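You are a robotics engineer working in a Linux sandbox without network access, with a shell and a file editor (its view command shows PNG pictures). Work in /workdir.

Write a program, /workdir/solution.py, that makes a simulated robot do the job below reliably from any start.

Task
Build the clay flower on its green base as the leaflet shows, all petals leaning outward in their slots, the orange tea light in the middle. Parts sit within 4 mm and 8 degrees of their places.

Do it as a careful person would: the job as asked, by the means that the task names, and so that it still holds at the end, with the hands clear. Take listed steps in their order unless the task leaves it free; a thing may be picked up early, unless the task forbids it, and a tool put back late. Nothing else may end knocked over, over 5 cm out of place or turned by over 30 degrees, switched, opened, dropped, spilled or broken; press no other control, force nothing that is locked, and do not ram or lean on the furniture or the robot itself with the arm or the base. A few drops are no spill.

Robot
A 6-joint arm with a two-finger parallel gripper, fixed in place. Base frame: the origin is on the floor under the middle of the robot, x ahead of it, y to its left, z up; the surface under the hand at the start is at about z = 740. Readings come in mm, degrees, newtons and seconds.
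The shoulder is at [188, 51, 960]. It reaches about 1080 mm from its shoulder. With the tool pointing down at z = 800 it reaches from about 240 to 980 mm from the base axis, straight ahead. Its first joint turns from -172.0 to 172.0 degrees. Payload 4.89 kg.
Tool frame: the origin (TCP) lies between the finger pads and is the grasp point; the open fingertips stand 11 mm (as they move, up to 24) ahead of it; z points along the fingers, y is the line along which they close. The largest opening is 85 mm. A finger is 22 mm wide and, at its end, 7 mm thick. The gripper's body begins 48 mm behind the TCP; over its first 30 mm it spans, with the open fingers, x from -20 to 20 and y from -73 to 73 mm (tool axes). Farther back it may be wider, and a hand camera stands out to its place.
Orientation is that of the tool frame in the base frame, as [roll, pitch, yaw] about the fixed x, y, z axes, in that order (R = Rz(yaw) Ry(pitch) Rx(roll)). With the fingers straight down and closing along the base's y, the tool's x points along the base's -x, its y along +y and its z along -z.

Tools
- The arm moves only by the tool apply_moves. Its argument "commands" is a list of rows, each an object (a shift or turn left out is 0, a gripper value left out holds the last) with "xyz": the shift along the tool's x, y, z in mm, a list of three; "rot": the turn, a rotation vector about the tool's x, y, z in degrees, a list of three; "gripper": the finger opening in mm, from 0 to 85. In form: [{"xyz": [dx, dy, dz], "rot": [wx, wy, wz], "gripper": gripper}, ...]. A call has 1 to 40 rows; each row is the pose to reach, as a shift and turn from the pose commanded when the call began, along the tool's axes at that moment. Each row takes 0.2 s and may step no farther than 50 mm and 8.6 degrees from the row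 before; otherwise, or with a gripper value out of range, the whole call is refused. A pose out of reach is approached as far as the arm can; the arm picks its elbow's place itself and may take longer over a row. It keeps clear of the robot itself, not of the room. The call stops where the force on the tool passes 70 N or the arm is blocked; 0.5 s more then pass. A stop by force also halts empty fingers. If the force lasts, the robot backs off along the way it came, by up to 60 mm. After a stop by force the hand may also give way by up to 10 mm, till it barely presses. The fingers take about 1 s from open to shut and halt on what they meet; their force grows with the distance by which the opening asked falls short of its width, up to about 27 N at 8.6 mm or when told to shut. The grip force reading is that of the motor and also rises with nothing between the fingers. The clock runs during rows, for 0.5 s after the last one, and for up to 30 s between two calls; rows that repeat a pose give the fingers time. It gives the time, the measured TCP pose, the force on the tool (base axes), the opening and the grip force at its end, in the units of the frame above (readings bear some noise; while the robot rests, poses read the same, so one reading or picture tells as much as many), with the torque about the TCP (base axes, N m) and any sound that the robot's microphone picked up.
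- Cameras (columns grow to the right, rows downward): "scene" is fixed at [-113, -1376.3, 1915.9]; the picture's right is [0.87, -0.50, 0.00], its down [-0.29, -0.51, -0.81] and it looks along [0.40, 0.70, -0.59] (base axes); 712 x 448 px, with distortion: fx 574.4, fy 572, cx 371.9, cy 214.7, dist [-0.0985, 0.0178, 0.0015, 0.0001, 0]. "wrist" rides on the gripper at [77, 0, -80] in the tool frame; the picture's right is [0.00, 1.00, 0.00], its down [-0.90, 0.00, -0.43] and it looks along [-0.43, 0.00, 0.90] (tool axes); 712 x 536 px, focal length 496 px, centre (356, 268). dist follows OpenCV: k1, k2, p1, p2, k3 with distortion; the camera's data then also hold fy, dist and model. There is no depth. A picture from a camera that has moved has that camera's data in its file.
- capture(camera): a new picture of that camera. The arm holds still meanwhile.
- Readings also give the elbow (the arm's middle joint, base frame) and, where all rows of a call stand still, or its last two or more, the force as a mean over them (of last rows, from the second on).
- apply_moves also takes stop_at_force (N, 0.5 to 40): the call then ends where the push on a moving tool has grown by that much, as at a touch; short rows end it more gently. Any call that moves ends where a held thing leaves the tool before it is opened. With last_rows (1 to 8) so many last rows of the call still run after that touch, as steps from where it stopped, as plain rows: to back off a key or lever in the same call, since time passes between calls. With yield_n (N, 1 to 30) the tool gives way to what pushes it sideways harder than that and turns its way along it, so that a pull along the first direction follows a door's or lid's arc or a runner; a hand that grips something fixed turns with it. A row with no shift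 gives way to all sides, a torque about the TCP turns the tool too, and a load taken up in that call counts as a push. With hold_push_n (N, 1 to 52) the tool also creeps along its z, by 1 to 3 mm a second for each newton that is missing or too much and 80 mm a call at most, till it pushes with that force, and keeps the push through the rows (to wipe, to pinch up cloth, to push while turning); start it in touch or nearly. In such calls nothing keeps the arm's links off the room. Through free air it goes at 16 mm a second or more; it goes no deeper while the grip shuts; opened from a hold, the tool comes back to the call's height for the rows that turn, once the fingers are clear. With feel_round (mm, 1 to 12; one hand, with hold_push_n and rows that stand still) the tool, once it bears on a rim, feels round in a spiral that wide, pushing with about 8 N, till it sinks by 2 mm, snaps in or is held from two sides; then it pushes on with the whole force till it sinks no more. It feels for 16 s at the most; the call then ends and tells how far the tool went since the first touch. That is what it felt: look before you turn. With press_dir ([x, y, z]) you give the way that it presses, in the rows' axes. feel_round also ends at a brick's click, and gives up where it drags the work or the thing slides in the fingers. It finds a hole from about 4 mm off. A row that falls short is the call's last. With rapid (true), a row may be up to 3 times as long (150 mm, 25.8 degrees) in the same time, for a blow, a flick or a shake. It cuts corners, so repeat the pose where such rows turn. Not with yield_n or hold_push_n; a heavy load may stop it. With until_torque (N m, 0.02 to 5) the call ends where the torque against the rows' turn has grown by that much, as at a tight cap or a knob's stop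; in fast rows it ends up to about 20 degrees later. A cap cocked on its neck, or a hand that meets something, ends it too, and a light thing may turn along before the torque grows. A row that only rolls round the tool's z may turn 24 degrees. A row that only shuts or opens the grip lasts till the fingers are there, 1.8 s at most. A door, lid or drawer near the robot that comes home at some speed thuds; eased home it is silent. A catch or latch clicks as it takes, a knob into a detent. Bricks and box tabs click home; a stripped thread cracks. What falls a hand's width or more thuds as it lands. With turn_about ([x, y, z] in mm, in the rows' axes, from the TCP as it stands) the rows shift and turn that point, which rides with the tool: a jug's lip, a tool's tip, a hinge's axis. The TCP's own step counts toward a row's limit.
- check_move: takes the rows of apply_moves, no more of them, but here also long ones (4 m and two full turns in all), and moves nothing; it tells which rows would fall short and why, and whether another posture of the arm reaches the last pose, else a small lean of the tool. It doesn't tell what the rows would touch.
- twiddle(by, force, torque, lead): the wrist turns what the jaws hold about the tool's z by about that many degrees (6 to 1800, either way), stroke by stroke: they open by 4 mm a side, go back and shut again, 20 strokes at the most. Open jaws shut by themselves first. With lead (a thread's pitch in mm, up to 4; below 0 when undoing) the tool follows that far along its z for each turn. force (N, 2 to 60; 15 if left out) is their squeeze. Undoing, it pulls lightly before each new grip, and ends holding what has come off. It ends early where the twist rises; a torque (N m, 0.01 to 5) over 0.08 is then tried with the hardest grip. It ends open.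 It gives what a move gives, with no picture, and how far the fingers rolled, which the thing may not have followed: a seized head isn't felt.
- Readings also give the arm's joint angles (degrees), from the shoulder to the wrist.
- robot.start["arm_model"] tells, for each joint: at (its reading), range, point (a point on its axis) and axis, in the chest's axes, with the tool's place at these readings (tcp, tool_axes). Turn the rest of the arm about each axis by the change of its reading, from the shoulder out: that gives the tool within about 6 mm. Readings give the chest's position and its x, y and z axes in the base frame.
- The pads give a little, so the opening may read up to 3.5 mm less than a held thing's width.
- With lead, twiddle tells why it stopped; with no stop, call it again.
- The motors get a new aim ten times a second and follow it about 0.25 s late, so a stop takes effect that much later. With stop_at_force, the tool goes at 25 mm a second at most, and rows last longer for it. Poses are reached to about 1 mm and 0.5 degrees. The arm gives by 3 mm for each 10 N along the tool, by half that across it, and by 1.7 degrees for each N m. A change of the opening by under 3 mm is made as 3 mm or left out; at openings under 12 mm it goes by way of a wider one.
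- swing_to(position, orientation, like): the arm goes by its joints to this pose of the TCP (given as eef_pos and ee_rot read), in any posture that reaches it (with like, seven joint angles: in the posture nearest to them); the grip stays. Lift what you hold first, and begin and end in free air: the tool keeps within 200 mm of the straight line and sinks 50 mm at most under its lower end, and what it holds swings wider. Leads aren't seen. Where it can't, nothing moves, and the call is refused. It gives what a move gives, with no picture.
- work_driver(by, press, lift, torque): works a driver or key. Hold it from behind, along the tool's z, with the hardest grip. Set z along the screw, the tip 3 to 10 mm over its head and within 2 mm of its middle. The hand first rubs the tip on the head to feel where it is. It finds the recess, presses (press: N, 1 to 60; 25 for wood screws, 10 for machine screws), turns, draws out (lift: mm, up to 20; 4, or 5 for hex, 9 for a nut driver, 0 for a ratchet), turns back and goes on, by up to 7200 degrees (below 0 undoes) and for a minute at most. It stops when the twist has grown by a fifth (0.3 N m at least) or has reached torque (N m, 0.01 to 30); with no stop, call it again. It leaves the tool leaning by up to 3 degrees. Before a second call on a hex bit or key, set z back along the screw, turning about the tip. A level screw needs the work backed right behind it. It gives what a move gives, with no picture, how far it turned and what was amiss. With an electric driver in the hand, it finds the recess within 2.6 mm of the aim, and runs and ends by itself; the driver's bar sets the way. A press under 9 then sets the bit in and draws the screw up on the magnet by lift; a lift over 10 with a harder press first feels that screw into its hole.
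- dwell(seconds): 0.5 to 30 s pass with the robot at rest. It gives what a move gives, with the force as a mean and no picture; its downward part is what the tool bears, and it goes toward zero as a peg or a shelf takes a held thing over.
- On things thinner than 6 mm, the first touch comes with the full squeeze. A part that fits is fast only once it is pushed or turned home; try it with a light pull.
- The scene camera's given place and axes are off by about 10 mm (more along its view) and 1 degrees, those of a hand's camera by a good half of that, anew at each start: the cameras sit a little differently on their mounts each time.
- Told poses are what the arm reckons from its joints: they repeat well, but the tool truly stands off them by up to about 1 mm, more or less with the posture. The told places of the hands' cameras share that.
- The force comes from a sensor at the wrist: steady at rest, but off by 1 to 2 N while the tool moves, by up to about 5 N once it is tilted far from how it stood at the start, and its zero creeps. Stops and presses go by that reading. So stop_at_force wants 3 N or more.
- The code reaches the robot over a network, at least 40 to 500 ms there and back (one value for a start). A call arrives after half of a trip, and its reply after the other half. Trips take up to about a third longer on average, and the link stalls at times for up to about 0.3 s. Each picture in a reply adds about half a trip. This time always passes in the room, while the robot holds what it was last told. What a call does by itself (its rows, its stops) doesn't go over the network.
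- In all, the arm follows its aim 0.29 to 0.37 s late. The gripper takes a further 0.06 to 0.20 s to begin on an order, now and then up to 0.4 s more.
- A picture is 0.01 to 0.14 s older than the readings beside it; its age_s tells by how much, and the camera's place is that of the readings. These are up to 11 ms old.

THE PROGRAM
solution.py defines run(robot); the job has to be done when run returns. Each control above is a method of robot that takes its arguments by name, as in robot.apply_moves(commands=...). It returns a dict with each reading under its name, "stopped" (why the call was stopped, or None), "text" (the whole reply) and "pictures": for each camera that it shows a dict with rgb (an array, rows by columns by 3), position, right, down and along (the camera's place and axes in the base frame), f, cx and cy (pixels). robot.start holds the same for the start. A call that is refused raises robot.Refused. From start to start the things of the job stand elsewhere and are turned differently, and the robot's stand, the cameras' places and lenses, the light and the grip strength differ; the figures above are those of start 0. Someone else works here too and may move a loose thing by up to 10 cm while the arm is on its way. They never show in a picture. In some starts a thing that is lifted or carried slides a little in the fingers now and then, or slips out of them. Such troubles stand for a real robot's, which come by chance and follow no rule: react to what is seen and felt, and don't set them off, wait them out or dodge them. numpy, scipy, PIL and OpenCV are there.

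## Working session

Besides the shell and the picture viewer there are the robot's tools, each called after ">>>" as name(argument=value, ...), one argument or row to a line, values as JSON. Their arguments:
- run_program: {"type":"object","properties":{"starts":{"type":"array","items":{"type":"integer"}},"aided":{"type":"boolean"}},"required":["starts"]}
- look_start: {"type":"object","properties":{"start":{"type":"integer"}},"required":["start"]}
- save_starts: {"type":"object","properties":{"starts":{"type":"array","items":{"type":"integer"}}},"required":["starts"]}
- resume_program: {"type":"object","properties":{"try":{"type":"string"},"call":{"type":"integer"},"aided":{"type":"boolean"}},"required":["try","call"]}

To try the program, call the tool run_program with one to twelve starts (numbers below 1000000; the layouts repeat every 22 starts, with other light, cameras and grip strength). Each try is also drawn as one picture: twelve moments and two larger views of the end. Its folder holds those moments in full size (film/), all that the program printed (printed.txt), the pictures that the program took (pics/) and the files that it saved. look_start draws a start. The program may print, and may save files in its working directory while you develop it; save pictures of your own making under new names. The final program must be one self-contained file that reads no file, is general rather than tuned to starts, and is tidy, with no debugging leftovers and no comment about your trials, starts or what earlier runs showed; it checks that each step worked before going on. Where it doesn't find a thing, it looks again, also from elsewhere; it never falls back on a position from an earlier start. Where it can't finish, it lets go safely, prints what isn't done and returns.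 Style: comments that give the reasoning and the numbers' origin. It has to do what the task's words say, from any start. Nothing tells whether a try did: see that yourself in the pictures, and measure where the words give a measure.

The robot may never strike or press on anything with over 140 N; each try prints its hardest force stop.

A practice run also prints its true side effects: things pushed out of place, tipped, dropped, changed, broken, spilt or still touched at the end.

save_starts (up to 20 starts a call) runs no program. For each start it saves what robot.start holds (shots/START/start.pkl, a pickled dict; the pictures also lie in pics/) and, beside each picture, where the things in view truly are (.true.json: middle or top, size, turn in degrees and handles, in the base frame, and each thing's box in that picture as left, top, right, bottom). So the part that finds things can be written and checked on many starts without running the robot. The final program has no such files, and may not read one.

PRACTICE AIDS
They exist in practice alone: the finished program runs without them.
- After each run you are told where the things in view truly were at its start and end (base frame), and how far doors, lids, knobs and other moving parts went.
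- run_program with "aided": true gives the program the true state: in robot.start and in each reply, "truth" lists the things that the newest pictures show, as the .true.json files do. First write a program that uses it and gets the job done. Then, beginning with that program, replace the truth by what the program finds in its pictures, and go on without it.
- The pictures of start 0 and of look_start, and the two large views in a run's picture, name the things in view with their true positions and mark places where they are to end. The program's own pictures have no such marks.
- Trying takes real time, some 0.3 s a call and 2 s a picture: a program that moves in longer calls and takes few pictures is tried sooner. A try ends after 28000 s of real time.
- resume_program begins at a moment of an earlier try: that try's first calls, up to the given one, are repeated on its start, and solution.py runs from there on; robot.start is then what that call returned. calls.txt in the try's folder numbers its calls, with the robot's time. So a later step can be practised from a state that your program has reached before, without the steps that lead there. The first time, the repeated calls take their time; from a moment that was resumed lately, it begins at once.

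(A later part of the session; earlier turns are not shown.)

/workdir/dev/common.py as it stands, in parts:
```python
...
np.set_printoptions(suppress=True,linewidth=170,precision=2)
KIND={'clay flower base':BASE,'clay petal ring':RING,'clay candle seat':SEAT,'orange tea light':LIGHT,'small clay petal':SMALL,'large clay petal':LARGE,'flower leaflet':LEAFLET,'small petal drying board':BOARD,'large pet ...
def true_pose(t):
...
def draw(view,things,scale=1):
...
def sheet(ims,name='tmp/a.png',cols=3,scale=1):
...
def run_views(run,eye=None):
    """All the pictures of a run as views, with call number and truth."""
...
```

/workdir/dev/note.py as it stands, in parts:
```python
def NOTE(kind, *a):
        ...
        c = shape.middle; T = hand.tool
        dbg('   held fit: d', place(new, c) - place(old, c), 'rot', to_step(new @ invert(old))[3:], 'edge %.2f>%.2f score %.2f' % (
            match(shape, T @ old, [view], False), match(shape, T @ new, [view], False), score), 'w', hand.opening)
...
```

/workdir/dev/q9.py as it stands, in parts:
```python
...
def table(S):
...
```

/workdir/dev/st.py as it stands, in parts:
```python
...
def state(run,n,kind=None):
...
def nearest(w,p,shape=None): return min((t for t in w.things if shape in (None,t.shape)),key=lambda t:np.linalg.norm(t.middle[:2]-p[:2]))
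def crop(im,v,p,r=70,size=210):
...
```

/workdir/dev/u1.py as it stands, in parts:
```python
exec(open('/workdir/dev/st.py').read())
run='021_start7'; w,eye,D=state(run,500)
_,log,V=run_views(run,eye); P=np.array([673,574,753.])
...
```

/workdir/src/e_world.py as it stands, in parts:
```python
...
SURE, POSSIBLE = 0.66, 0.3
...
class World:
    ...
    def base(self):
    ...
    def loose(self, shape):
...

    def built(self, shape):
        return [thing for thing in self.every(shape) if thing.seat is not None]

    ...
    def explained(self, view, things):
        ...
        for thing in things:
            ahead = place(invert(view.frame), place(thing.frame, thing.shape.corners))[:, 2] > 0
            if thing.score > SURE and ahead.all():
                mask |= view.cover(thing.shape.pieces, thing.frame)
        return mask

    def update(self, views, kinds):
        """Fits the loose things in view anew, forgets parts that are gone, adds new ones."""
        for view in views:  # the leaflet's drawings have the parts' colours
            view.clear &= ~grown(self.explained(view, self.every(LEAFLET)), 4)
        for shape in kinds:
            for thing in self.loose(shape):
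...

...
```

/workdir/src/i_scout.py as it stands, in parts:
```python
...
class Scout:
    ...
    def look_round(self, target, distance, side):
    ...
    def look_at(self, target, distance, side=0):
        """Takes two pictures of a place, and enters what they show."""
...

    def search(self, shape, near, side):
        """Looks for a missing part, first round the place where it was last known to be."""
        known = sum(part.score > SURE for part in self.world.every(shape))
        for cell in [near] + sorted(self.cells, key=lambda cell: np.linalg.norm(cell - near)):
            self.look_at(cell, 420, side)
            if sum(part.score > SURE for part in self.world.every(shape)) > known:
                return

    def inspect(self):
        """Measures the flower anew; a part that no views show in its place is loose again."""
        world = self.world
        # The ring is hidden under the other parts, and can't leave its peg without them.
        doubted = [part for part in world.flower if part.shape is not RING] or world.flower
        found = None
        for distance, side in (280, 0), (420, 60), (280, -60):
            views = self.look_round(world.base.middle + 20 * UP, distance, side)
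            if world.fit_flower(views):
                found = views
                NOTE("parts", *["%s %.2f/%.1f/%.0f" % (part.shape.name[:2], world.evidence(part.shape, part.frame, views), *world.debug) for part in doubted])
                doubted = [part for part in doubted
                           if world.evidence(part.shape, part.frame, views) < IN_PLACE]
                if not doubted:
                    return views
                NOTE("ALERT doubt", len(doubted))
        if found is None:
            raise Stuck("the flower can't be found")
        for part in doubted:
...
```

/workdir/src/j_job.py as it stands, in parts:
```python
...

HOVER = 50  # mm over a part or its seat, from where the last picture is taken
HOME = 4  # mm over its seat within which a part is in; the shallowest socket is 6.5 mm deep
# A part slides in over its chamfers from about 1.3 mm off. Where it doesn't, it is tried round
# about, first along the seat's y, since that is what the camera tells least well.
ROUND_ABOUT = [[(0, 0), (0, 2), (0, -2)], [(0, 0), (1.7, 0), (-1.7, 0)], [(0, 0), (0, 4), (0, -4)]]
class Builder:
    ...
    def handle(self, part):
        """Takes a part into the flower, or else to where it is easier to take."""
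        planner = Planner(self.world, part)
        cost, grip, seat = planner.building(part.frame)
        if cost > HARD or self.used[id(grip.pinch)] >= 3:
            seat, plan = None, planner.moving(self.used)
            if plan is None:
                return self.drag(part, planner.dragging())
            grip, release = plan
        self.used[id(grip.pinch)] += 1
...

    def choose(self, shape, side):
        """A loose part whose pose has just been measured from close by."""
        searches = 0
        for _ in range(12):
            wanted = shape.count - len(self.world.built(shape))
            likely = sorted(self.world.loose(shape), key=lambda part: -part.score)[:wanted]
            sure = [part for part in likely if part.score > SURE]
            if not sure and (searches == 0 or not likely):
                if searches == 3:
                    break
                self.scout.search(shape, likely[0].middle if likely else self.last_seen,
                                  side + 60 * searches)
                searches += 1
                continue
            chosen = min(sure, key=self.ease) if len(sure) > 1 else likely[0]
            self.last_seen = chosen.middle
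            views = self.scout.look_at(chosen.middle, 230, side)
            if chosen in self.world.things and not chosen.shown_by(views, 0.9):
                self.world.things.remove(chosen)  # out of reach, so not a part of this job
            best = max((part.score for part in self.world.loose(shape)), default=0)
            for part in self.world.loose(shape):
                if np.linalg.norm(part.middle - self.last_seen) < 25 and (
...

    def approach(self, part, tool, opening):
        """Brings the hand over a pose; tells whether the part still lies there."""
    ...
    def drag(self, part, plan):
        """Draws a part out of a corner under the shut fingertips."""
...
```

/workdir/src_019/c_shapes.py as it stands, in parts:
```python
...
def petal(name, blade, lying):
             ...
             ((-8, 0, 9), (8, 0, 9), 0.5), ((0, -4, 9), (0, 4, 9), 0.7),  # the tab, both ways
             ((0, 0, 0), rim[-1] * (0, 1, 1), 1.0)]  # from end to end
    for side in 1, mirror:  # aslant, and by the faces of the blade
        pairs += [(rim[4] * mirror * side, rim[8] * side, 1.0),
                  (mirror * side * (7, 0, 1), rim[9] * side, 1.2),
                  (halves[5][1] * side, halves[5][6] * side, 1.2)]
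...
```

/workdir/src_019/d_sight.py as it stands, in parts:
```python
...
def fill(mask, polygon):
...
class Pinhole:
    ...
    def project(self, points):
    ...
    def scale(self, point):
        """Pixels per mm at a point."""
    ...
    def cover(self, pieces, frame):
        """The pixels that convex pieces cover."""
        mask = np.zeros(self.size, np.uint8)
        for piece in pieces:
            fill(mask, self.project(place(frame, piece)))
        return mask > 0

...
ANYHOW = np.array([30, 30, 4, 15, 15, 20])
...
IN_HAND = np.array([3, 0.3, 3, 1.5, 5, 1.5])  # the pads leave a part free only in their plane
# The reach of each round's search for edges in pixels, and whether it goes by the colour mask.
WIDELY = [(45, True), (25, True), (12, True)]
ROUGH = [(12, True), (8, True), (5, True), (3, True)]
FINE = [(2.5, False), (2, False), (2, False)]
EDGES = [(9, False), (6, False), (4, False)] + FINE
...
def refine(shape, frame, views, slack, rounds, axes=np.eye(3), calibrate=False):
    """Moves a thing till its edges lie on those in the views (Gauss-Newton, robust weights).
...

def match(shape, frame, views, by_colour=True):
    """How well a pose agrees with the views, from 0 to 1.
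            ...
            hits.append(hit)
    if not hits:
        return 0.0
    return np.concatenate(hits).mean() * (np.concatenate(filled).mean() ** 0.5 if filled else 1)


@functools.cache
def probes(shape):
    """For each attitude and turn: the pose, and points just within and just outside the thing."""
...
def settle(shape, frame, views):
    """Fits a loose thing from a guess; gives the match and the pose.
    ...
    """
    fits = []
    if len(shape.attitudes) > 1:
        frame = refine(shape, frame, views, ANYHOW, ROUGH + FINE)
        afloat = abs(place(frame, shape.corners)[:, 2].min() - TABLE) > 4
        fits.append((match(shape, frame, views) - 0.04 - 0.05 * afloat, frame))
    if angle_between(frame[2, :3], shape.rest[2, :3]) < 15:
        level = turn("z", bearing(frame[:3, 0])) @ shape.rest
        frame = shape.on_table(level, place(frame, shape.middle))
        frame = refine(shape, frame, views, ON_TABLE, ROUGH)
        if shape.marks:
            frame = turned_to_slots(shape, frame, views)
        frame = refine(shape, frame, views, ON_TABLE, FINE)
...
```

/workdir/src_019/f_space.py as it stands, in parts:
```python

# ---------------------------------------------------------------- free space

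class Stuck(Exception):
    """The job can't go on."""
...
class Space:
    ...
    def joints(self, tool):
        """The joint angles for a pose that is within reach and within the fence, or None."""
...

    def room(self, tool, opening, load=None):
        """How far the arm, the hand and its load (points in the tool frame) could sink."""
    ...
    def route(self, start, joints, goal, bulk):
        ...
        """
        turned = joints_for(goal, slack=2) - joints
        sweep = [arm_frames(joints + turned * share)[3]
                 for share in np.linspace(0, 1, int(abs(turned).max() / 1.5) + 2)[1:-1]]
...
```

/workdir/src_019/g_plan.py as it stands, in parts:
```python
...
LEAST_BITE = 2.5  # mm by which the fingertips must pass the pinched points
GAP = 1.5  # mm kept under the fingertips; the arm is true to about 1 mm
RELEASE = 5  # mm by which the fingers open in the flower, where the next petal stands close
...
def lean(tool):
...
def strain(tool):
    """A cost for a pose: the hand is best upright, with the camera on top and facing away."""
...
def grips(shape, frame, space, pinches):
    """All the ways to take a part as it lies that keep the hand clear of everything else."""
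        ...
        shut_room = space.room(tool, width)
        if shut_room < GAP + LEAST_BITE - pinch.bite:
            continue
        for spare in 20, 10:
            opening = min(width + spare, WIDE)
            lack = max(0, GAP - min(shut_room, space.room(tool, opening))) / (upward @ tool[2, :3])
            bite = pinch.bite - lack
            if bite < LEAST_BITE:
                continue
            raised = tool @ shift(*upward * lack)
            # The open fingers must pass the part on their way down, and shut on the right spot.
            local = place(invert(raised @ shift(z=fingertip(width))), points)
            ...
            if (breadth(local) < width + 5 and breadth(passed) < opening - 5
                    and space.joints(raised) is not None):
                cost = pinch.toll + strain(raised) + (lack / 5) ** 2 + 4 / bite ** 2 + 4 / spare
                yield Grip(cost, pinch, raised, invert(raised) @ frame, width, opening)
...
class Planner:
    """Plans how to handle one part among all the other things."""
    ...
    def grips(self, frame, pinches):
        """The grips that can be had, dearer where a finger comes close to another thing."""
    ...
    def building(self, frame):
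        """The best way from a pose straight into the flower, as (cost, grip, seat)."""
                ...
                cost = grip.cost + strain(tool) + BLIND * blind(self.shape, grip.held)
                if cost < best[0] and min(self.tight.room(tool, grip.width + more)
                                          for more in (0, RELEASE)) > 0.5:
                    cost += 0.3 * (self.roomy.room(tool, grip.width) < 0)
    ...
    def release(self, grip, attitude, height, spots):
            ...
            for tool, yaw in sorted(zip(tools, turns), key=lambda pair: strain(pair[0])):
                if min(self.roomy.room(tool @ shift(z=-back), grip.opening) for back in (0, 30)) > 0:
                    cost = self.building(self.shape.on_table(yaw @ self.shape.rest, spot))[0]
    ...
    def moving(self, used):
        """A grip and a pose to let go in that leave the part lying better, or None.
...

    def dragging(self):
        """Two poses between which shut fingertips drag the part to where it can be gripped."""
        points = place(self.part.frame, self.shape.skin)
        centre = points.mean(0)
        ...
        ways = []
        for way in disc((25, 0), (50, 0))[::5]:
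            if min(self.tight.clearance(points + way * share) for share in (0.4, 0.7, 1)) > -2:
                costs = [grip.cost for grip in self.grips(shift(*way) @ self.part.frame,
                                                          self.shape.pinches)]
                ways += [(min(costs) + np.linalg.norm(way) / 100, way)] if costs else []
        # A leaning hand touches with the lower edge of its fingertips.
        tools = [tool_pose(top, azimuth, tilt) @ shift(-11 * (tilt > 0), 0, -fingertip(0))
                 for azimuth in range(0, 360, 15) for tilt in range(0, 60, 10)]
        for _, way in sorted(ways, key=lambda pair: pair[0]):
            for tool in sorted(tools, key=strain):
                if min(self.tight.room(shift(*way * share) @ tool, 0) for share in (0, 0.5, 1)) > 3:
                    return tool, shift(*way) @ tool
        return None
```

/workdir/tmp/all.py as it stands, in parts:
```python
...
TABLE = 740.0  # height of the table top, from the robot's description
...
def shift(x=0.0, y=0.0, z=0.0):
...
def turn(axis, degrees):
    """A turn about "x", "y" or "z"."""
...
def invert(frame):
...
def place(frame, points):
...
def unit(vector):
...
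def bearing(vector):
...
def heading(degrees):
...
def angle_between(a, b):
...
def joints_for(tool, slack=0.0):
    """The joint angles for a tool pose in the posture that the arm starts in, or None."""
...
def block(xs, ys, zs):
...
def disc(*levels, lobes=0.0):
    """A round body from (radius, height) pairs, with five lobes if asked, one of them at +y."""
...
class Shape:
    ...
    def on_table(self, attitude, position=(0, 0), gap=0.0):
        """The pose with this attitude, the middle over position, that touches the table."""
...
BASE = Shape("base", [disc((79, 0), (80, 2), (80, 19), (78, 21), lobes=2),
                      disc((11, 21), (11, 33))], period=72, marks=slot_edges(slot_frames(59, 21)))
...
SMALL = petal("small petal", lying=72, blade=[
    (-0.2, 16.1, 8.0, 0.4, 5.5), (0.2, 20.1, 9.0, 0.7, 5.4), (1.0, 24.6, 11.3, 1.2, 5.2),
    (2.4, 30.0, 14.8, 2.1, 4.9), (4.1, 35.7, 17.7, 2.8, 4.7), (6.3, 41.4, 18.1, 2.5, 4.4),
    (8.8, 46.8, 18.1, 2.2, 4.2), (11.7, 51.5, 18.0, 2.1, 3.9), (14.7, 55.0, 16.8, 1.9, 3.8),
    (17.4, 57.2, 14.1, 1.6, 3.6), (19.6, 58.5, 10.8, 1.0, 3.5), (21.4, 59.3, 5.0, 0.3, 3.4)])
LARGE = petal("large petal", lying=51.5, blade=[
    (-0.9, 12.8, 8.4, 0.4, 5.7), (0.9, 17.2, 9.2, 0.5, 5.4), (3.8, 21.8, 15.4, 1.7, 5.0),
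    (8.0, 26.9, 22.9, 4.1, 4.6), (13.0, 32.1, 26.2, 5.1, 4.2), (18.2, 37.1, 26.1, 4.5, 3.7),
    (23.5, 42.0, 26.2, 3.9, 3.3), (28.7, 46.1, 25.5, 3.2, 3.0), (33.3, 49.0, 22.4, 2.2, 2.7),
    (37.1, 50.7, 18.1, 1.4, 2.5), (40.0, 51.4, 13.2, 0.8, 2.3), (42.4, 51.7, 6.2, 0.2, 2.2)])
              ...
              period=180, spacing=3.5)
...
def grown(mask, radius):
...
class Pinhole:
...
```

View /workdir/tmp/a.png

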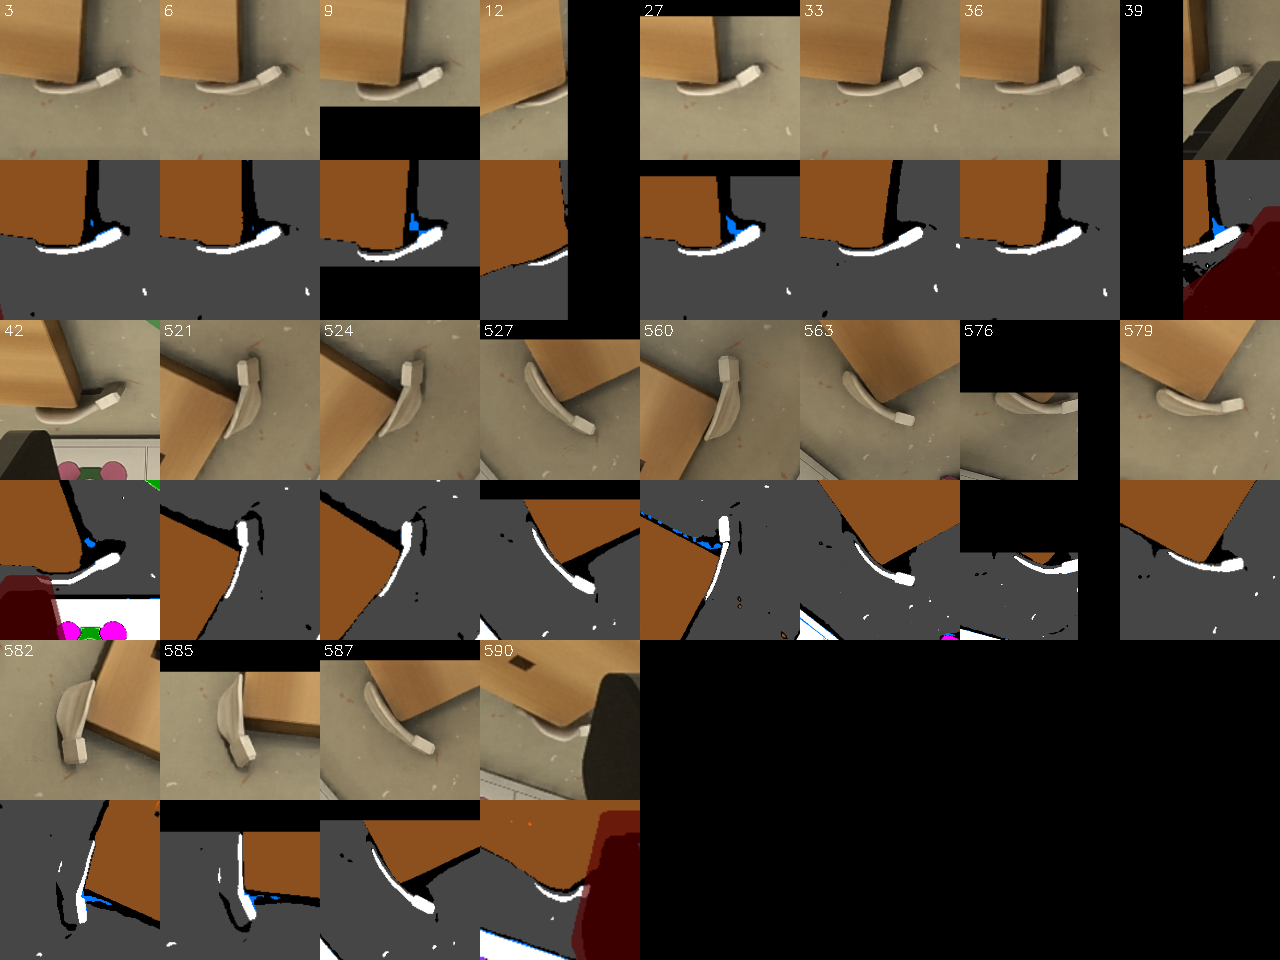

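```bash
cd /workdir && cat > dev/u2.py <<'EOF'
exec(open('/workdir/dev/st.py').read())
run='021_start7'; w,eye,D=state(run,500)
_,log,V=run_views(run,eye); P=np.array([673,574,753.]); V={v.n:v for v in V}
print([t for v in V.values() for t in v.truth if t['name']=='small clay petal' and abs(t['centre'][0]-673)<3][0])
ims=[]
for ns in [(6,9,12),(521,524),(560,563),(579,582),(585,587)]:
    views=[V[n] for n in ns]
    for v in views: v.clear &= ~grown(w.explained(v, w.every(LEAFLET)), 4)
    sp=[s for s in w.patches(SMALL,views,w.every(SMALL)) if np.linalg.norm(s-P)<45]
    print(ns,sp)
    for s in sp[:1]:
        sh=Thing(SMALL,SMALL.on_table(SMALL.rest,s)).shown_by(views)
        sc,f=locate(SMALL,sh,s); print('   ',len(sh),'%.2f'%sc,place(f,SMALL.middle),f[2,:3],'edge %.2f'%match(SMALL,f,sh,False))
        for v in sh[:2]: ims.append(crop(draw(v,[(SMALL,f)]),v,P,55,300))
sheet(ims,cols=4)
EOF
python3 dev/u2.py; grep -n "search\|choose" runs/021_start7/dbg.txt | tail -8
```

```text
{'name': 'small clay petal', 'centre': [673.0, 574.0, 751.0], 'size': [36.0, 26.0, 61.0], 'yaw': -127.0, 'tilt': 77, 'foot_top_z': [723.0, 780.0]}
(6, 9, 12) [array([657.35, 583.88, 752.  ]), array([654.17, 586.28, 752.  ]), array([647.2 , 584.87, 752.  ])]
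    2 0.46 [668.27 571.84 759.1 ] [ 0.88 -0.18  0.44] edge 0.76
(521, 524) [array([648.91, 583.28, 752.  ]), array([651.39, 582.68, 752.  ]), array([658.32, 580.64, 752.  ]), array([660.1 , 580.69, 752.  ])]
    2 0.43 [669.83 568.63 764.53] [-0.95 -0.12 -0.29] edge 0.77
(560, 563) [array([653.42, 586.65, 752.  ]), array([650.92, 583.54, 752.  ])]
    2 0.33 [671.87 572.13 751.32] [ 0.92 -0.33  0.2 ] edge 0.62
(579, 582) [array([649.95, 585.93, 752.  ]), array([657.58, 580.67, 752.  ]), array([648.82, 582.97, 752.  ])]
    2 0.44 [672.8  573.95 750.77] [ 0.87 -0.45  0.23] edge 0.92
(585, 587) [array([648.66, 586.12, 752.  ]), array([656.69, 584.97, 752.  ]), array([657.95, 580.72, 752.  ]), array([649.76, 583.  , 752.  ])]
    2 0.47 [673.12 573.98 751.17] [ 0.86 -0.45  0.22] edge 0.88
135:#465 t1029 choose ('small petal', [604.0, 423.0, 744.0], 'tilt', '72', 'score 0.86')
140:#478 t1060 choose ('small petal', [604.0, 423.0, 744.0], 'tilt', '72', 'score 0.80')
145:#494 t1097 choose ('small petal', [590.0, 415.0, 744.0], 'tilt', '72', 'score 0.88')
156:#557 t1239 search ('small petal', array([675.93, 603.09, 757.08]))
157:#576 t1284 choose ('small petal', [779.0, 620.0, 754.0], 'tilt', '83', 'score 0.37')
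159:#614 t1368 search ('small petal', array([779.14, 619.61, 754.15]))
161:#706 t1574 search ('small petal', array([503.23, 911.22, 761.03]))
162:#720 t1601 choose ('small petal', [530.0, 817.0, 764.0], 'tilt', '112', 'score 0.48')
```

View /workdir/tmp/a.png

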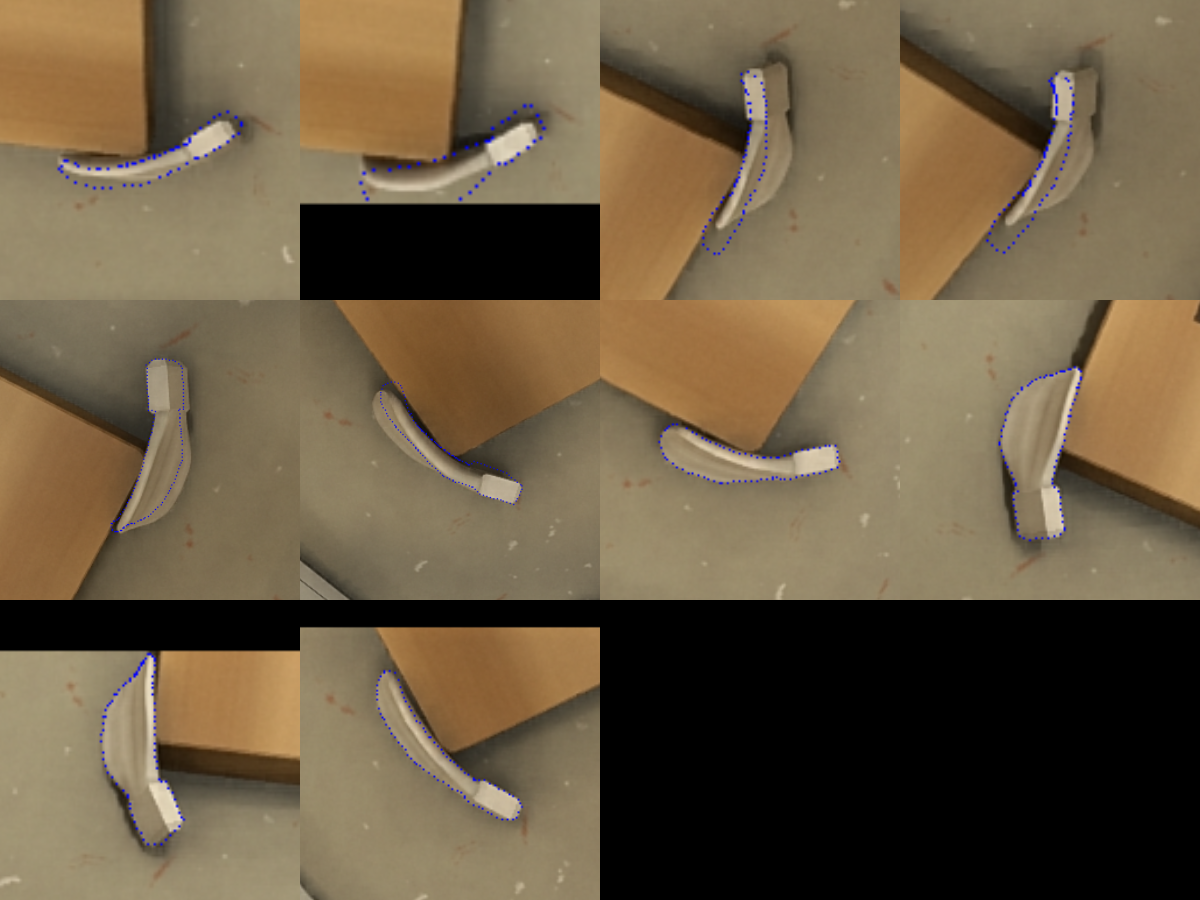

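```bash
cd /workdir && python3 - <<'EOF'
p='src/d_sight.py'; s=open(p).read()
s=s.replace('''    if not hits:
        return 0.0
    return np.concatenate(hits).mean() * (np.concatenate(filled).mean() ** 0.5 if filled else 1)
''','''    if not hits:
        return 0.0
    # Steep faces of white clay are lit by the table and take its colour, so they may lack theirs.
    weight = max(flatness(shape, frame) ** 2, 0.2) if shape is SMALL else 1
    fill_share = np.concatenate(filled).mean() if filled else 1
    return np.concatenate(hits).mean() * fill_share ** (weight / 2)
''')
s=s.replace('''def match(shape, frame, views, by_colour=True):''','''def flatness(shape, frame):
    """The cosine of the angle by which a thing is tipped from the way it lies on a bare table."""
    return frame[2, :3] @ shape.rest[2, :3]


def match(shape, frame, views, by_colour=True):''')
a=s.index('    fits = []\n    if len(shape.attitudes) > 1:'); b=s.index("        level = turn(\"z\", bearing(frame[:3, 0]))")
s=s[:a]+'''    fits = []
    if len(shape.attitudes) > 1:
        tipped = [refine(shape, frame, views, ANYHOW, ROUGH + FINE)]
        if shape is SMALL and abs(flatness(shape, tipped[0])) < 0.85:  # its colour may mislead
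            tipped += [refine(shape, start, views, ANYHOW, EDGES) for start in (frame, tipped[0])]
        for fit in tipped:
            afloat = abs(place(fit, shape.corners)[:, 2].min() - TABLE) > 4
            fits.append((match(shape, fit, views) - 0.04 - 0.05 * afloat, fit))
        frame = tipped[0]
    if flatness(shape, frame) > 0.965:  # 15 degrees
'''+s[b:]
open(p,'w').write(s)
EOF
cat > dev/u3.py <<'EOF'
exec(open('/workdir/dev/st.py').read())
run='021_start7'; w,eye,D=state(run,500)
_,log,V=run_views(run,eye); P=np.array([673,574,751.]); V={v.n:v for v in V}
for ns in [(6,9,12),(33,36),(521,524),(524,527),(560,563),(563,579),(579,582),(585,587),(560,587)]:
    views=[V[n] for n in ns]
    for v in views: v.clear &= ~grown(w.explained(v, w.every(LEAFLET)), 4)
    sp=[s for s in w.patches(SMALL,views,w.every(SMALL)) if np.linalg.norm(s-P)<45]
    for s in sp[:2]:
        sh=Thing(SMALL,SMALL.on_table(SMALL.rest,s)).shown_by(views); t=time.time()
        sc,f=locate(SMALL,sh,s); print(ns,len(sh),'%.2f'%sc,place(f,SMALL.middle)-P,'ang %.0f'%angle_between(f[2,:3],np.array([.87,-.45,.22])),'edge %.2f'%match(SMALL,f,sh,False),'%.1fs'%(time.time()-t))
EOF
python3 dev/u3.py
```

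```text
(6, 9, 12) 2 0.65 [-1.89 -3.28  7.9 ] ang 18 edge 0.75 0.7s
(6, 9, 12) 2 0.66 [ 1.72 -1.51  1.65] ang 5 edge 0.76 0.6s
(33, 36) 2 0.63 [-6.83 -4.07  9.32] ang 15 edge 0.73 0.7s
(33, 36) 2 0.60 [-1.31 -2.15  7.07] ang 10 edge 0.68 0.6s
(521, 524) 2 0.65 [-3.17 -5.37 13.53] ang 146 edge 0.77 0.7s
(521, 524) 2 0.65 [-0.46 -6.4   6.97] ang 149 edge 0.76 0.8s
(524, 527) 2 0.73 [-0.45 -0.16  0.39] ang 2 edge 0.89 0.8s
(524, 527) 2 0.74 [-0.48 -0.16  0.36] ang 2 edge 0.90 0.8s
(560, 563) 2 0.64 [-0.19 -0.22  0.45] ang 1 edge 0.78 1.0s
(560, 563) 2 0.64 [-0.21 -0.22  0.48] ang 1 edge 0.79 0.9s
(563, 579) 2 0.68 [-0.35 -2.14  3.69] ang 5 edge 0.83 0.8s
(563, 579) 2 0.68 [-0.4  -2.25  3.95] ang 5 edge 0.82 0.9s
(579, 582) 2 0.75 [-0.2  -0.05 -0.23] ang 0 edge 0.92 0.7s
(579, 582) 2 0.74 [-0.17 -0.06 -0.28] ang 0 edge 0.92 0.7s
(585, 587) 2 0.73 [ 0.12 -0.02  0.17] ang 0 edge 0.88 0.7s
(585, 587) 2 0.73 [ 0.14 -0.06  0.16] ang 0 edge 0.89 0.7s
(560, 587) 2 0.72 [-0.32 -0.21  0.94] ang 1 edge 0.88 0.8s
(560, 587) 2 0.73 [-0.27 -0.21  0.74] ang 1 edge 0.89 0.7s
```

```bash
cd /workdir && python3 - <<'EOF'
p='src/e_world.py'; s=open(p).read()
s=s.replace('''        for view in views:  # the leaflet's drawings have the parts' colours
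            view.clear &= ~grown(self.explained(view, self.every(LEAFLET)), 4)
''','''        # The leaflet's paper and drawings have the parts' colours; its fit may be 6 mm off.
        for view, leaflet in itertools.product(views, self.every(LEAFLET)):
            sheet = block((-216, 216), (-3, 4), (-3, 303))
            if place(invert(view.frame) @ leaflet.frame, sheet)[:, 2].min() > 0:
                view.clear &= ~grown(view.cover([sheet], leaflet.frame), 3)
''')
open(p,'w').write(s)
EOF
cat > dev/u4.py <<'EOF'
"""false and true small-petal candidates in all the views of some runs"""
exec(open('/workdir/dev/st.py').read())
ims=[]
for run in sys.argv[1:]:
    w,eye,D=state(run,130); _,log,V=run_views(run,eye); w.things=[t for t in w.things if t.shape in (BOARD,LEAFLET,BASE)]; keep=list(w.things)
    groups=[V[1:7]]+[[a,b] for a,b in zip(V[16:],V[17:]) if b.n-a.n<=4 and a.opening>84 and b.opening>84 and np.linalg.norm(a.meet((356,268),740)-w.base.middle)>120]
    T=[];F=[]
    for views in groups:
        w.things=list(keep); w.update(views,[SMALL])
        for t in w.every(SMALL):
            d=min([np.linalg.norm(t.middle-u['centre']) for v in views for u in v.truth if u['name']=='small clay petal']+[99])
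            if np.linalg.norm((t.middle-w.base.middle)[:2])<80: continue
            if d<15: T.append(t.score)
            else:
                F.append(t.score)
                if t.score>0.52:
                    v=(t.shown_by(views) or views)[0]; im=crop(draw(v,[(SMALL,t.frame)]),v,t.middle,70,160); cv2.putText(im,'%s %d %.2f'%(run[9:],v.n,t.score),(3,15),0,.45,(0,0,255)); ims.append(im)
    print(run,len(groups),'true',len(T),np.sort(T)[:10],'false',len(F),np.sort(F)[::-1][:10])
if ims: sheet(ims[:48],cols=8)
EOF
time python3 dev/u4.py 021_start7 021_start13 021_start16 021_start21
```

```text
021_start7 100 true 59 [0.33 0.46 0.49 0.49 0.5  0.51 0.54 0.54 0.54 0.56] false 192 [0.65 0.65 0.62 0.62 0.6  0.58 0.58 0.58 0.56 0.55]
021_start13 20 true 22 [0.5  0.5  0.58 0.72 0.8  0.82 0.82 0.82 0.85 0.85] false 16 [0.61 0.57 0.53 0.51 0.51 0.5  0.5  0.5  0.5  0.5 ]
021_start16 28 true 23 [0.5  0.5  0.53 0.72 0.78 0.78 0.79 0.83 0.83 0.85] false 35 [0.58 0.54 0.54 0.53 0.53 0.52 0.52 0.5  0.5  0.5 ]
021_start21 23 true 21 [0.5  0.5  0.5  0.5  0.65 0.76 0.76 0.79 0.82 0.83] false 40 [0.7  0.7  0.68 0.63 0.57 0.56 0.56 0.53 0.52 0.52]
real	6m10.157s
user	6m3.937s
sys	0m2.311s
```

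View /workdir/tmp/a.png

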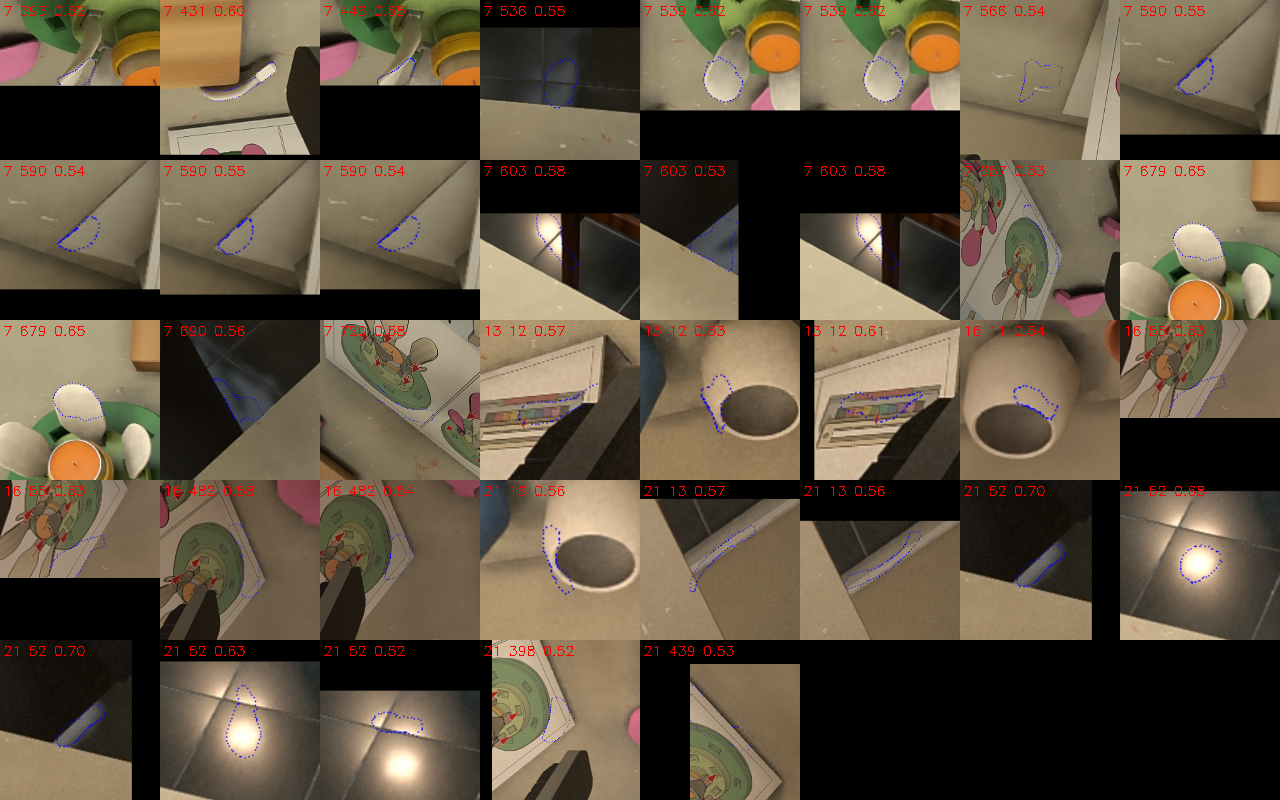

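```bash
cd /workdir && python3 - <<'EOF'
p='src/d_sight.py'; s=open(p).read()
s=s.replace('''    # Steep faces of white clay are lit by the table and take its colour, so they may lack theirs.
    weight = max(flatness(shape, frame) ** 2, 0.2) if shape is SMALL else 1
''','''    # Steep faces of white clay are lit by the table and take its colour, so they may lack their
    # own. Only close views from two sides can do without it; in others, glints would pass too.
    close = len(hits) > 1 and all(view.scale(frame[:3, 3]) > 1.6 for view in views)
    weight = max(flatness(shape, frame) ** 2, 0.2) if shape is SMALL and close else 1
''')
open(p,'w').write(s)

p='src/e_world.py'; s=open(p).read()
s=s.replace('''            sheet = block((-216, 216), (-3, 4), (-3, 303))
            if place(invert(view.frame) @ leaflet.frame, sheet)[:, 2].min() > 0:
                view.clear &= ~grown(view.cover([sheet], leaflet.frame), 3)
''','''            tiles = [block((x, x + 54), (-3, 4), (z, z + 51))
                     for x in range(-216, 216, 54) for z in range(-3, 303, 51)]
            view.clear &= ~grown(view.cover(tiles, leaflet.frame), 3)
''')
s=s.replace('''            ahead = place(invert(view.frame), place(thing.frame, thing.shape.corners))[:, 2] > 0
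            if thing.score > SURE and ahead.all():
''','''            if thing.score > SURE:
''')
open(p,'w').write(s)
p='src/d_sight.py'; s=open(p).read()
s=s.replace('''        """The pixels that convex pieces cover."""
        mask = np.zeros(self.size, np.uint8)
        for piece in pieces:
            fill(mask, self.project(place(frame, piece)))
''','''        """The pixels that convex pieces cover, as far as they are wholly ahead of the camera."""
        mask = np.zeros(self.size, np.uint8)
        for piece in pieces:
            points = place(frame, piece)
            if ((points - self.frame[:3, 3]) @ self.frame[:3, 2]).min() > 0:
                fill(mask, self.project(points))
''')
open(p,'w').write(s)

p='src/i_scout.py'; s=open(p).read()
a=s.index('    def search(self'); b=s.index('    def inspect(self')
s=s[:a]+'''    def search(self, shape, near, side):
        """Looks for a missing part, first near a place; tells whether one has turned up."""
        known = len(self.world.sure(shape))
        for cell in [near] + sorted(self.cells, key=lambda cell: np.linalg.norm(cell - near)):
            self.look_at(cell, 420, side)
            if len(self.world.sure(shape)) > known:
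                return True
        return False

    def measure(self, part, side):
        """Looks closely at a part; gives the part that lies there now, or None."""
        world, shape, spot = self.world, part.shape, part.middle
        views = self.look_at(spot, 230, side)
        if part in world.things and not part.shown_by(views, 0.9):
            world.things.remove(part)  # out of reach, so not a part of this job
        part = max((part for part in world.loose(shape) if np.linalg.norm(part.middle - spot) < 25),
                   key=lambda part: part.score, default=None)
        if part and part.score < 0.78 and flatness(shape, part.frame) < LEVEL:
            # A tipped part is free to lie in many more ways, so it takes more views.
            views = part.shown_by(views + self.look_round(spot, 230, side + 120))
            if views:
                part.score, part.frame = max(settle(shape, part.frame, views),
                                             locate(shape, views, part.middle), key=lambda fit: fit[0])
        return part

'''+s[b:]
open(p,'w').write(s)

p='src/d_sight.py'; s=open(p).read()
s=s.replace("    if flatness(shape, frame) > 0.965:  # 15 degrees\n","    if flatness(shape, frame) > LEVEL:\n")
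s=s.replace("# The reach of each round's search","LEVEL = np.cos(np.radians(15))  # a thing tipped by less may well lie plainly on the table\n# The reach of each round's search")
open(p,'w').write(s)

p='src/e_world.py'; s=open(p).read()
s=s.replace('''    def built(self, shape):''','''    def sure(self, shape):
        return [thing for thing in self.loose(shape) if thing.score > SURE]

    def built(self, shape):''')
open(p,'w').write(s)

p='src/j_job.py'; s=open(p).read()
a=s.index('    def choose(self'); b=s.index('    def approach(self')
s=s[:a]+'''    def choose(self, shape, side):
        """A loose part whose pose has just been measured from close by."""
        world, scout = self.world, self.scout
        for searches in range(4):
            for _ in range(2 * shape.count):
                if world.sure(shape):
                    part = min(world.sure(shape), key=self.ease)
                    self.last_seen = part.middle
                    part = scout.measure(part, side)
                    if part and part.score > SURE:
                        return part
            if not scout.search(shape, self.last_seen, side + 60 * searches):
                # In shade or half hidden, a part matches poorly, but better than a chance patch.
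                doubtful = sorted(world.loose(shape), key=lambda part: -part.score)[:5]
                best = max(filter(None, (scout.measure(part, side) for part in doubtful)),
                           key=lambda part: part.score, default=None)
                if best in world.things and best.score > 0.55 - 0.05 * searches:
                    return best
        raise Stuck(f"a {shape.name} can't be found")

'''+s[b:]
s=s.replace('''                return self.drag(part, planner.dragging())
''','''                self.used["drag"] += 1
                return self.drag(part, planner.dragging(self.used["drag"]))
''')
s=s.replace('''        planner = Planner(self.world, part)
        cost = planner.building(part.frame)[0]
''','''        planner = Planner(self.world, part)
        cost = planner.building(part.frame)[0]
''')
open(p,'w').write(s)

p='src/g_plan.py'; s=open(p).read()
s=s.replace('''        if shut_room < GAP + LEAST_BITE - pinch.bite:
            continue
''','''        if shut_room < 1 - pinch.bite:
            continue
''')
s=s.replace('''            bite = pinch.bite - lack
            if bite < LEAST_BITE:
                continue
            raised = tool @ shift(*upward * lack)
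''','''            bite, toll = pinch.bite - lack, pinch.toll + (lack / 5) ** 2
            if bite < LEAST_BITE:  # at need, the fingertips brush the table as they shut
                bite, lack, toll = bite + GAP, lack - GAP - 0.5, toll + 1.5
            if bite < 1:
                continue
            raised = tool @ shift(*upward * lack)
''')
s=s.replace("cost = pinch.toll + strain(raised) + (lack / 5) ** 2 + 4 / bite ** 2 + 4 / spare","cost = toll + strain(raised) + 4 / bite ** 2 + 4 / spare")
s=s.replace('''    def dragging(self):
        """Two poses between which shut fingertips drag the part to where it can be gripped."""
''','''    def dragging(self, attempt):
        """Two poses between which shut fingertips drag the part to where it can be gripped.

        Dragged sideways, a petal just rocks. Each attempt takes the next best way.
        """
''')
s=s.replace('''        for way in disc((25, 0), (50, 0))[::5]:
''','''        for way in disc((30, 0), (60, 0))[::3]:
''')
s=s.replace('''                ways += [(min(costs) + np.linalg.norm(way) / 100, way)] if costs else []
''','''                toll = np.linalg.norm(way) / 100 + 3 * abs(unit(way) @ self.part.frame[:3, 0])
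                ways += [(min(costs) + toll, way)] if costs else []
''')
s=s.replace("for _, way in sorted(ways, key=lambda pair: pair[0]):","for _, way in sorted(ways, key=lambda pair: pair[0])[attempt - 1:]:")
open(p,'w').write(s)

# reachable hover poses
p='src/f_space.py'; s=open(p).read()
s=s.replace('''        turned = joints_for(goal, slack=2) - joints
''','''        if joints_for(goal, slack=2) is None:
            raise Stuck("a place is out of the arm's reach")
        turned = joints_for(goal, slack=2) - joints
''')
open(p,'w').write(s)
EOF
cat > dev/u5.py <<'EOF'
exec(open('/workdir/dev/st.py').read())
for run,n in [('021_start7',270),('021_start13',414)]:
    w,eye,D=state(run,n,'handle'); 
    part=nearest(w,[603,421]) if '7' in run[-1] else nearest(w,[365,929])
    pl=Planner(w,part); t=time.time(); b=pl.building(part.frame); print(run,part.shape.name,part.middle,'build',b[0])
    G=sorted(pl.grips(part.frame,part.shape.pinches),key=lambda g:g.cost)
    for g in G[:6]: print('  pinch',[p is g.pinch for p in part.shape.pinches].index(True),'cost %.2f w %.1f/%.0f lean %.0f'%(g.cost,g.width,g.opening,lean(g.tool)),'room %.1f'%pl.tight.room(g.tool,g.width),joints_for(g.tool),joints_for(shift(z=50)@g.tool))
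    m=pl.moving(collections.Counter()); print(m and (m[0].cost,m[1][:3,3]),'%.1fs'%(time.time()-t))
    t=time.time(); d=pl.dragging(1); print(d and (d[1][:3,3]-d[0][:3,3],lean(d[0])),'%.1fs'%(time.time()-t))
EOF
python3 dev/u5.py
```

```text
021_start7 small petal [603.46 420.5  744.07] build inf
  pinch 8 cost 6.68 w 63.4/83 lean 25 room -0.5 [ 30.34  53.44  66.11  96.73 100.67 -19.27] [ 30.34  50.06  64.5   91.75 100.67 -19.27]
  pinch 8 cost 6.74 w 63.4/83 lean 30 room -0.5 [ 30.87  56.8   59.67  88.71 102.04 -17.82] [ 30.87  53.59  58.    83.84 102.04 -17.82]
  pinch 8 cost 7.15 w 63.4/83 lean 25 room -0.5 [ 30.34  53.44  66.11  96.73 100.67 160.73] [ 30.34  50.06  64.5   91.75 100.67 160.73]
  pinch 8 cost 7.18 w 63.4/83 lean 20 room -0.5 [ 29.79  50.64  71.72 104.4   99.15 -20.6 ] [ 29.79  47.09  70.18  99.32  99.15 -20.6 ]
  pinch 8 cost 7.25 w 63.4/83 lean 30 room -0.5 [ 30.87  56.8   59.67  88.71 102.04 162.18] [ 30.87  53.59  58.    83.84 102.04 162.18]
  pinch 8 cost 7.34 w 63.4/83 lean 5 room -0.5 [ 27.95  44.57  86.07 126.86  93.78 -24.02] [ 27.95  40.41  84.83 121.45  93.78 -24.02]
(np.float64(6.6786026713395845), array([549.7 , 399.92, 763.29])) 1.0s
(array([ 18.54, -57.06,   0.  ]), np.float64(0.0)) 10.1s
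021_start13 large petal [367.22 927.55 743.87] build inf
  pinch 0 cost 0.65 w 51.7/72 lean 30 room 1.7 [  68.09   84.68   14.48  121.43  110.65 -140.92] [  68.09   81.21   14.34  117.82  110.65 -140.92]
  pinch 0 cost 0.68 w 51.7/72 lean 30 room 1.7 [ 68.09  84.68  14.48 121.43 110.65  39.08] [ 68.09  81.21  14.34 117.82 110.65  39.08]
  pinch 0 cost 0.73 w 51.7/72 lean 35 room 1.7 [  68.96   82.21   22.29  130.67  114.14 -141.67] [  68.96   78.3    22.99  127.46  114.14 -141.67]
  pinch 0 cost 0.78 w 51.7/72 lean 35 room 1.7 [ 68.96  82.21  22.29 130.67 114.14  38.33] [ 68.96  78.3   22.99 127.46 114.14  38.33]
  pinch 0 cost 0.82 w 51.7/72 lean 40 room 1.7 [  69.81   81.45   26.86  138.51  117.6  -142.75] [  69.81   77.22   28.17  135.58  117.6  -142.75]
  pinch 0 cost 0.92 w 51.7/72 lean 45 room 1.6 [  70.62   81.71   29.57  145.7   121.01 -144.23] [  70.62   77.17   31.47  143.06  121.01 -144.23]
(np.float64(0.6534122802796821), array([316.27, 609.87, 765.68])) 0.7s
(array([28.53,  9.27,  0.  ]), np.float64(30.000000000000004)) 1.8s
```

```bash
cd /workdir && python3 - <<'EOF'
p='src/f_space.py'; s=open(p).read()
s=s.replace('''    def room(self, tool, opening, load=None):''','''    def reaches(self, tool):
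        """Whether the arm can hover over a pose and come straight down to it."""
        return all(self.joints(shift(z=height) @ tool) is not None for height in (0, HOVER))

    def room(self, tool, opening, load=None):''')
s=s.replace('''class Stuck(Exception):''','''HOVER = 50  # mm over a part or its seat, from where the last picture is taken


class Stuck(Exception):''')
s=s.replace('''free space

HOVER''','''free space

HOVER''')
open(p,'w').write(s)
p='src/j_job.py'; s=open(p).read()
s=s.replace("HOVER = 50  # mm over a part or its seat, from where the last picture is taken\n","")
open(p,'w').write(s)
p='src/g_plan.py'; s=open(p).read()
s=s.replace("and space.joints(raised) is not None):","and space.reaches(raised)):")
s=s.replace('''                if cost < best[0] and min(self.tight.room(tool, grip.width + more)
                                          for more in (0, RELEASE)) > 0.5:''','''                if cost < best[0] and self.tight.reaches(tool) and min(
                        self.tight.room(tool, grip.width + more) for more in (0, RELEASE)) > 0.5:''')
s=s.replace('''                if min(self.roomy.room(tool @ shift(z=-back), grip.opening) for back in (0, 30)) > 0:''','''                if self.roomy.reaches(tool) and min(
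                        self.roomy.room(tool @ shift(z=-back), grip.opening) for back in (0, 30)) > 0:''')
s=s.replace('''                if min(self.tight.room(shift(*way * share) @ tool, 0) for share in (0, 0.5, 1)) > 3:
''','''                if self.tight.reaches(tool) and min(
                        self.tight.room(shift(*way * share) @ tool, 0) for share in (0, 0.5, 1)) > 3:
''')
open(p,'w').write(s)
EOF
cat > dev/u6.py <<'EOF'
exec(open('/workdir/dev/st.py').read())
w,eye,D=state('021_start7',270,'handle'); part=nearest(w,[603,421]); w.things=[part,w.base]
for shape in SMALL,LARGE:
  part.shape=shape; part.frame=shape.on_table(turn('z',30)@shape.rest,(603,400)); pl=Planner(w,part)
  for i,p in enumerate(shape.pinches):
    e=place(part.frame,[p.one,p.other]); G=sorted(pl.grips(part.frame,[p]),key=lambda g:g.cost)
    print(shape.name,i,'heights',e[:,2]-740,'w %.1f'%np.linalg.norm(e[0]-e[1]),len(G),G and 'cost %.2f lean %.0f'%(G[0].cost,lean(G[0].tool)))
  P=place(part.frame,shape.skin); ax=heading(120); t=P@ax; print(' ends',P[np.argsort(t)[:4],2]-740,P[np.argsort(-t)[:4],2]-740)
EOF
python3 dev/u6.py
```

```text
small petal 0 heights [10.77 10.77] w 36.1 42 cost 0.34 lean 0
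small petal 1 heights [6.03 6.03] w 16.0 26 cost 2.17 lean 0
small petal 2 heights [9.83 2.22] w 8.0 0 []
small petal 3 heights [3.25 1.42] w 63.3 11 cost 10.05 lean 2
small petal 4 heights [13.18  7.96] w 41.5 41 cost 2.19 lean 7
small petal 5 heights [3.56 5.66] w 63.4 42 cost 6.05 lean 2
small petal 6 heights [ 8.48 12.86] w 4.4 0 []
small petal 7 heights [13.18  7.96] w 41.5 44 cost 2.17 lean 7
small petal 8 heights [3.56 5.66] w 63.4 43 cost 6.04 lean 2
small petal 9 heights [ 8.48 12.86] w 4.4 0 []
 ends [5.34 5.34 5.34 5.34] [2.44 2.43 2.41 2.39]
large petal 0 heights [12.46 12.46] w 51.7 42 cost 0.31 lean 0
large petal 1 heights [7.61 7.61] w 16.0 7 cost 1.64 lean 25
large petal 2 heights [10.74  4.48] w 8.0 0 []
large petal 3 heights [2.01 1.15] w 67.0 12 cost 10.63 lean 1
large petal 4 heights [16.89  8.48] w 55.8 41 cost 2.04 lean 9
large petal 5 heights [2.63 5.73] w 67.6 40 cost 6.94 lean 3
large petal 6 heights [10.14 13.81] w 3.7 0 []
large petal 7 heights [16.89  8.48] w 55.8 44 cost 2.02 lean 9
large petal 8 heights [2.63 5.73] w 67.6 41 cost 6.93 lean 3
large petal 9 heights [10.14 13.81] w 3.7 0 []
 ends [3.73 3.73 3.73 3.73] [1.89 1.89 1.88 1.88]
```

```bash
cd /workdir && python3 - <<'EOF'
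p='src/c_shapes.py'; s=open(p).read()
s=s.replace("((0, 0, 0), rim[-1] * (0, 1, 1), 1.0)]  # from end to end","((0, -2.2, 0), halves[-1][5], 1.0)]  # from end to end")
s=s.replace("(mirror * side * (7, 0, 1), rim[9] * side, 1.2),","(mirror * side * (7, 0, 1), rim[9] * side, 2.5),")
open(p,'w').write(s)
EOF
python3 dev/u6.py | grep " 3 \| 5 "; python3 dev/u5.py | head -5; python3 dev/mkresume.py 021_start7 265
```

```text
small petal 3 heights [5.34 2.36] w 65.0 23 cost 7.30 lean 3
small petal 5 heights [3.56 5.66] w 63.4 42 cost 7.35 lean 2
large petal 3 heights [3.73 1.8 ] w 69.0 14 cost 8.24 lean 2
large petal 5 heights [2.63 5.73] w 67.6 40 cost 8.24 lean 3
021_start7 small petal [603.46 420.5  744.07] build inf
  pinch 3 cost 7.94 w 65.0/85 lean 25 room -0.5 [26.49 53.32 65.72 93.91 90.27 -6.78] [26.49 50.   64.04 88.91 90.27 -6.78]
  pinch 8 cost 7.98 w 63.4/83 lean 25 room -0.5 [ 30.34  53.44  66.11  96.73 100.67 -19.27] [ 30.34  50.06  64.5   91.75 100.67 -19.27]
  pinch 3 cost 8.01 w 65.0/85 lean 30 room -0.5 [26.68 56.81 59.05 85.77 90.76 -6.56] [26.68 53.66 57.3  80.87 90.76 -6.56]
  pinch 8 cost 8.04 w 63.4/83 lean 30 room -0.5 [ 30.87  56.8   59.67  88.71 102.04 -17.82] [ 30.87  53.59  58.    83.84 102.04 -17.82]
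state ('choose', 265)
```

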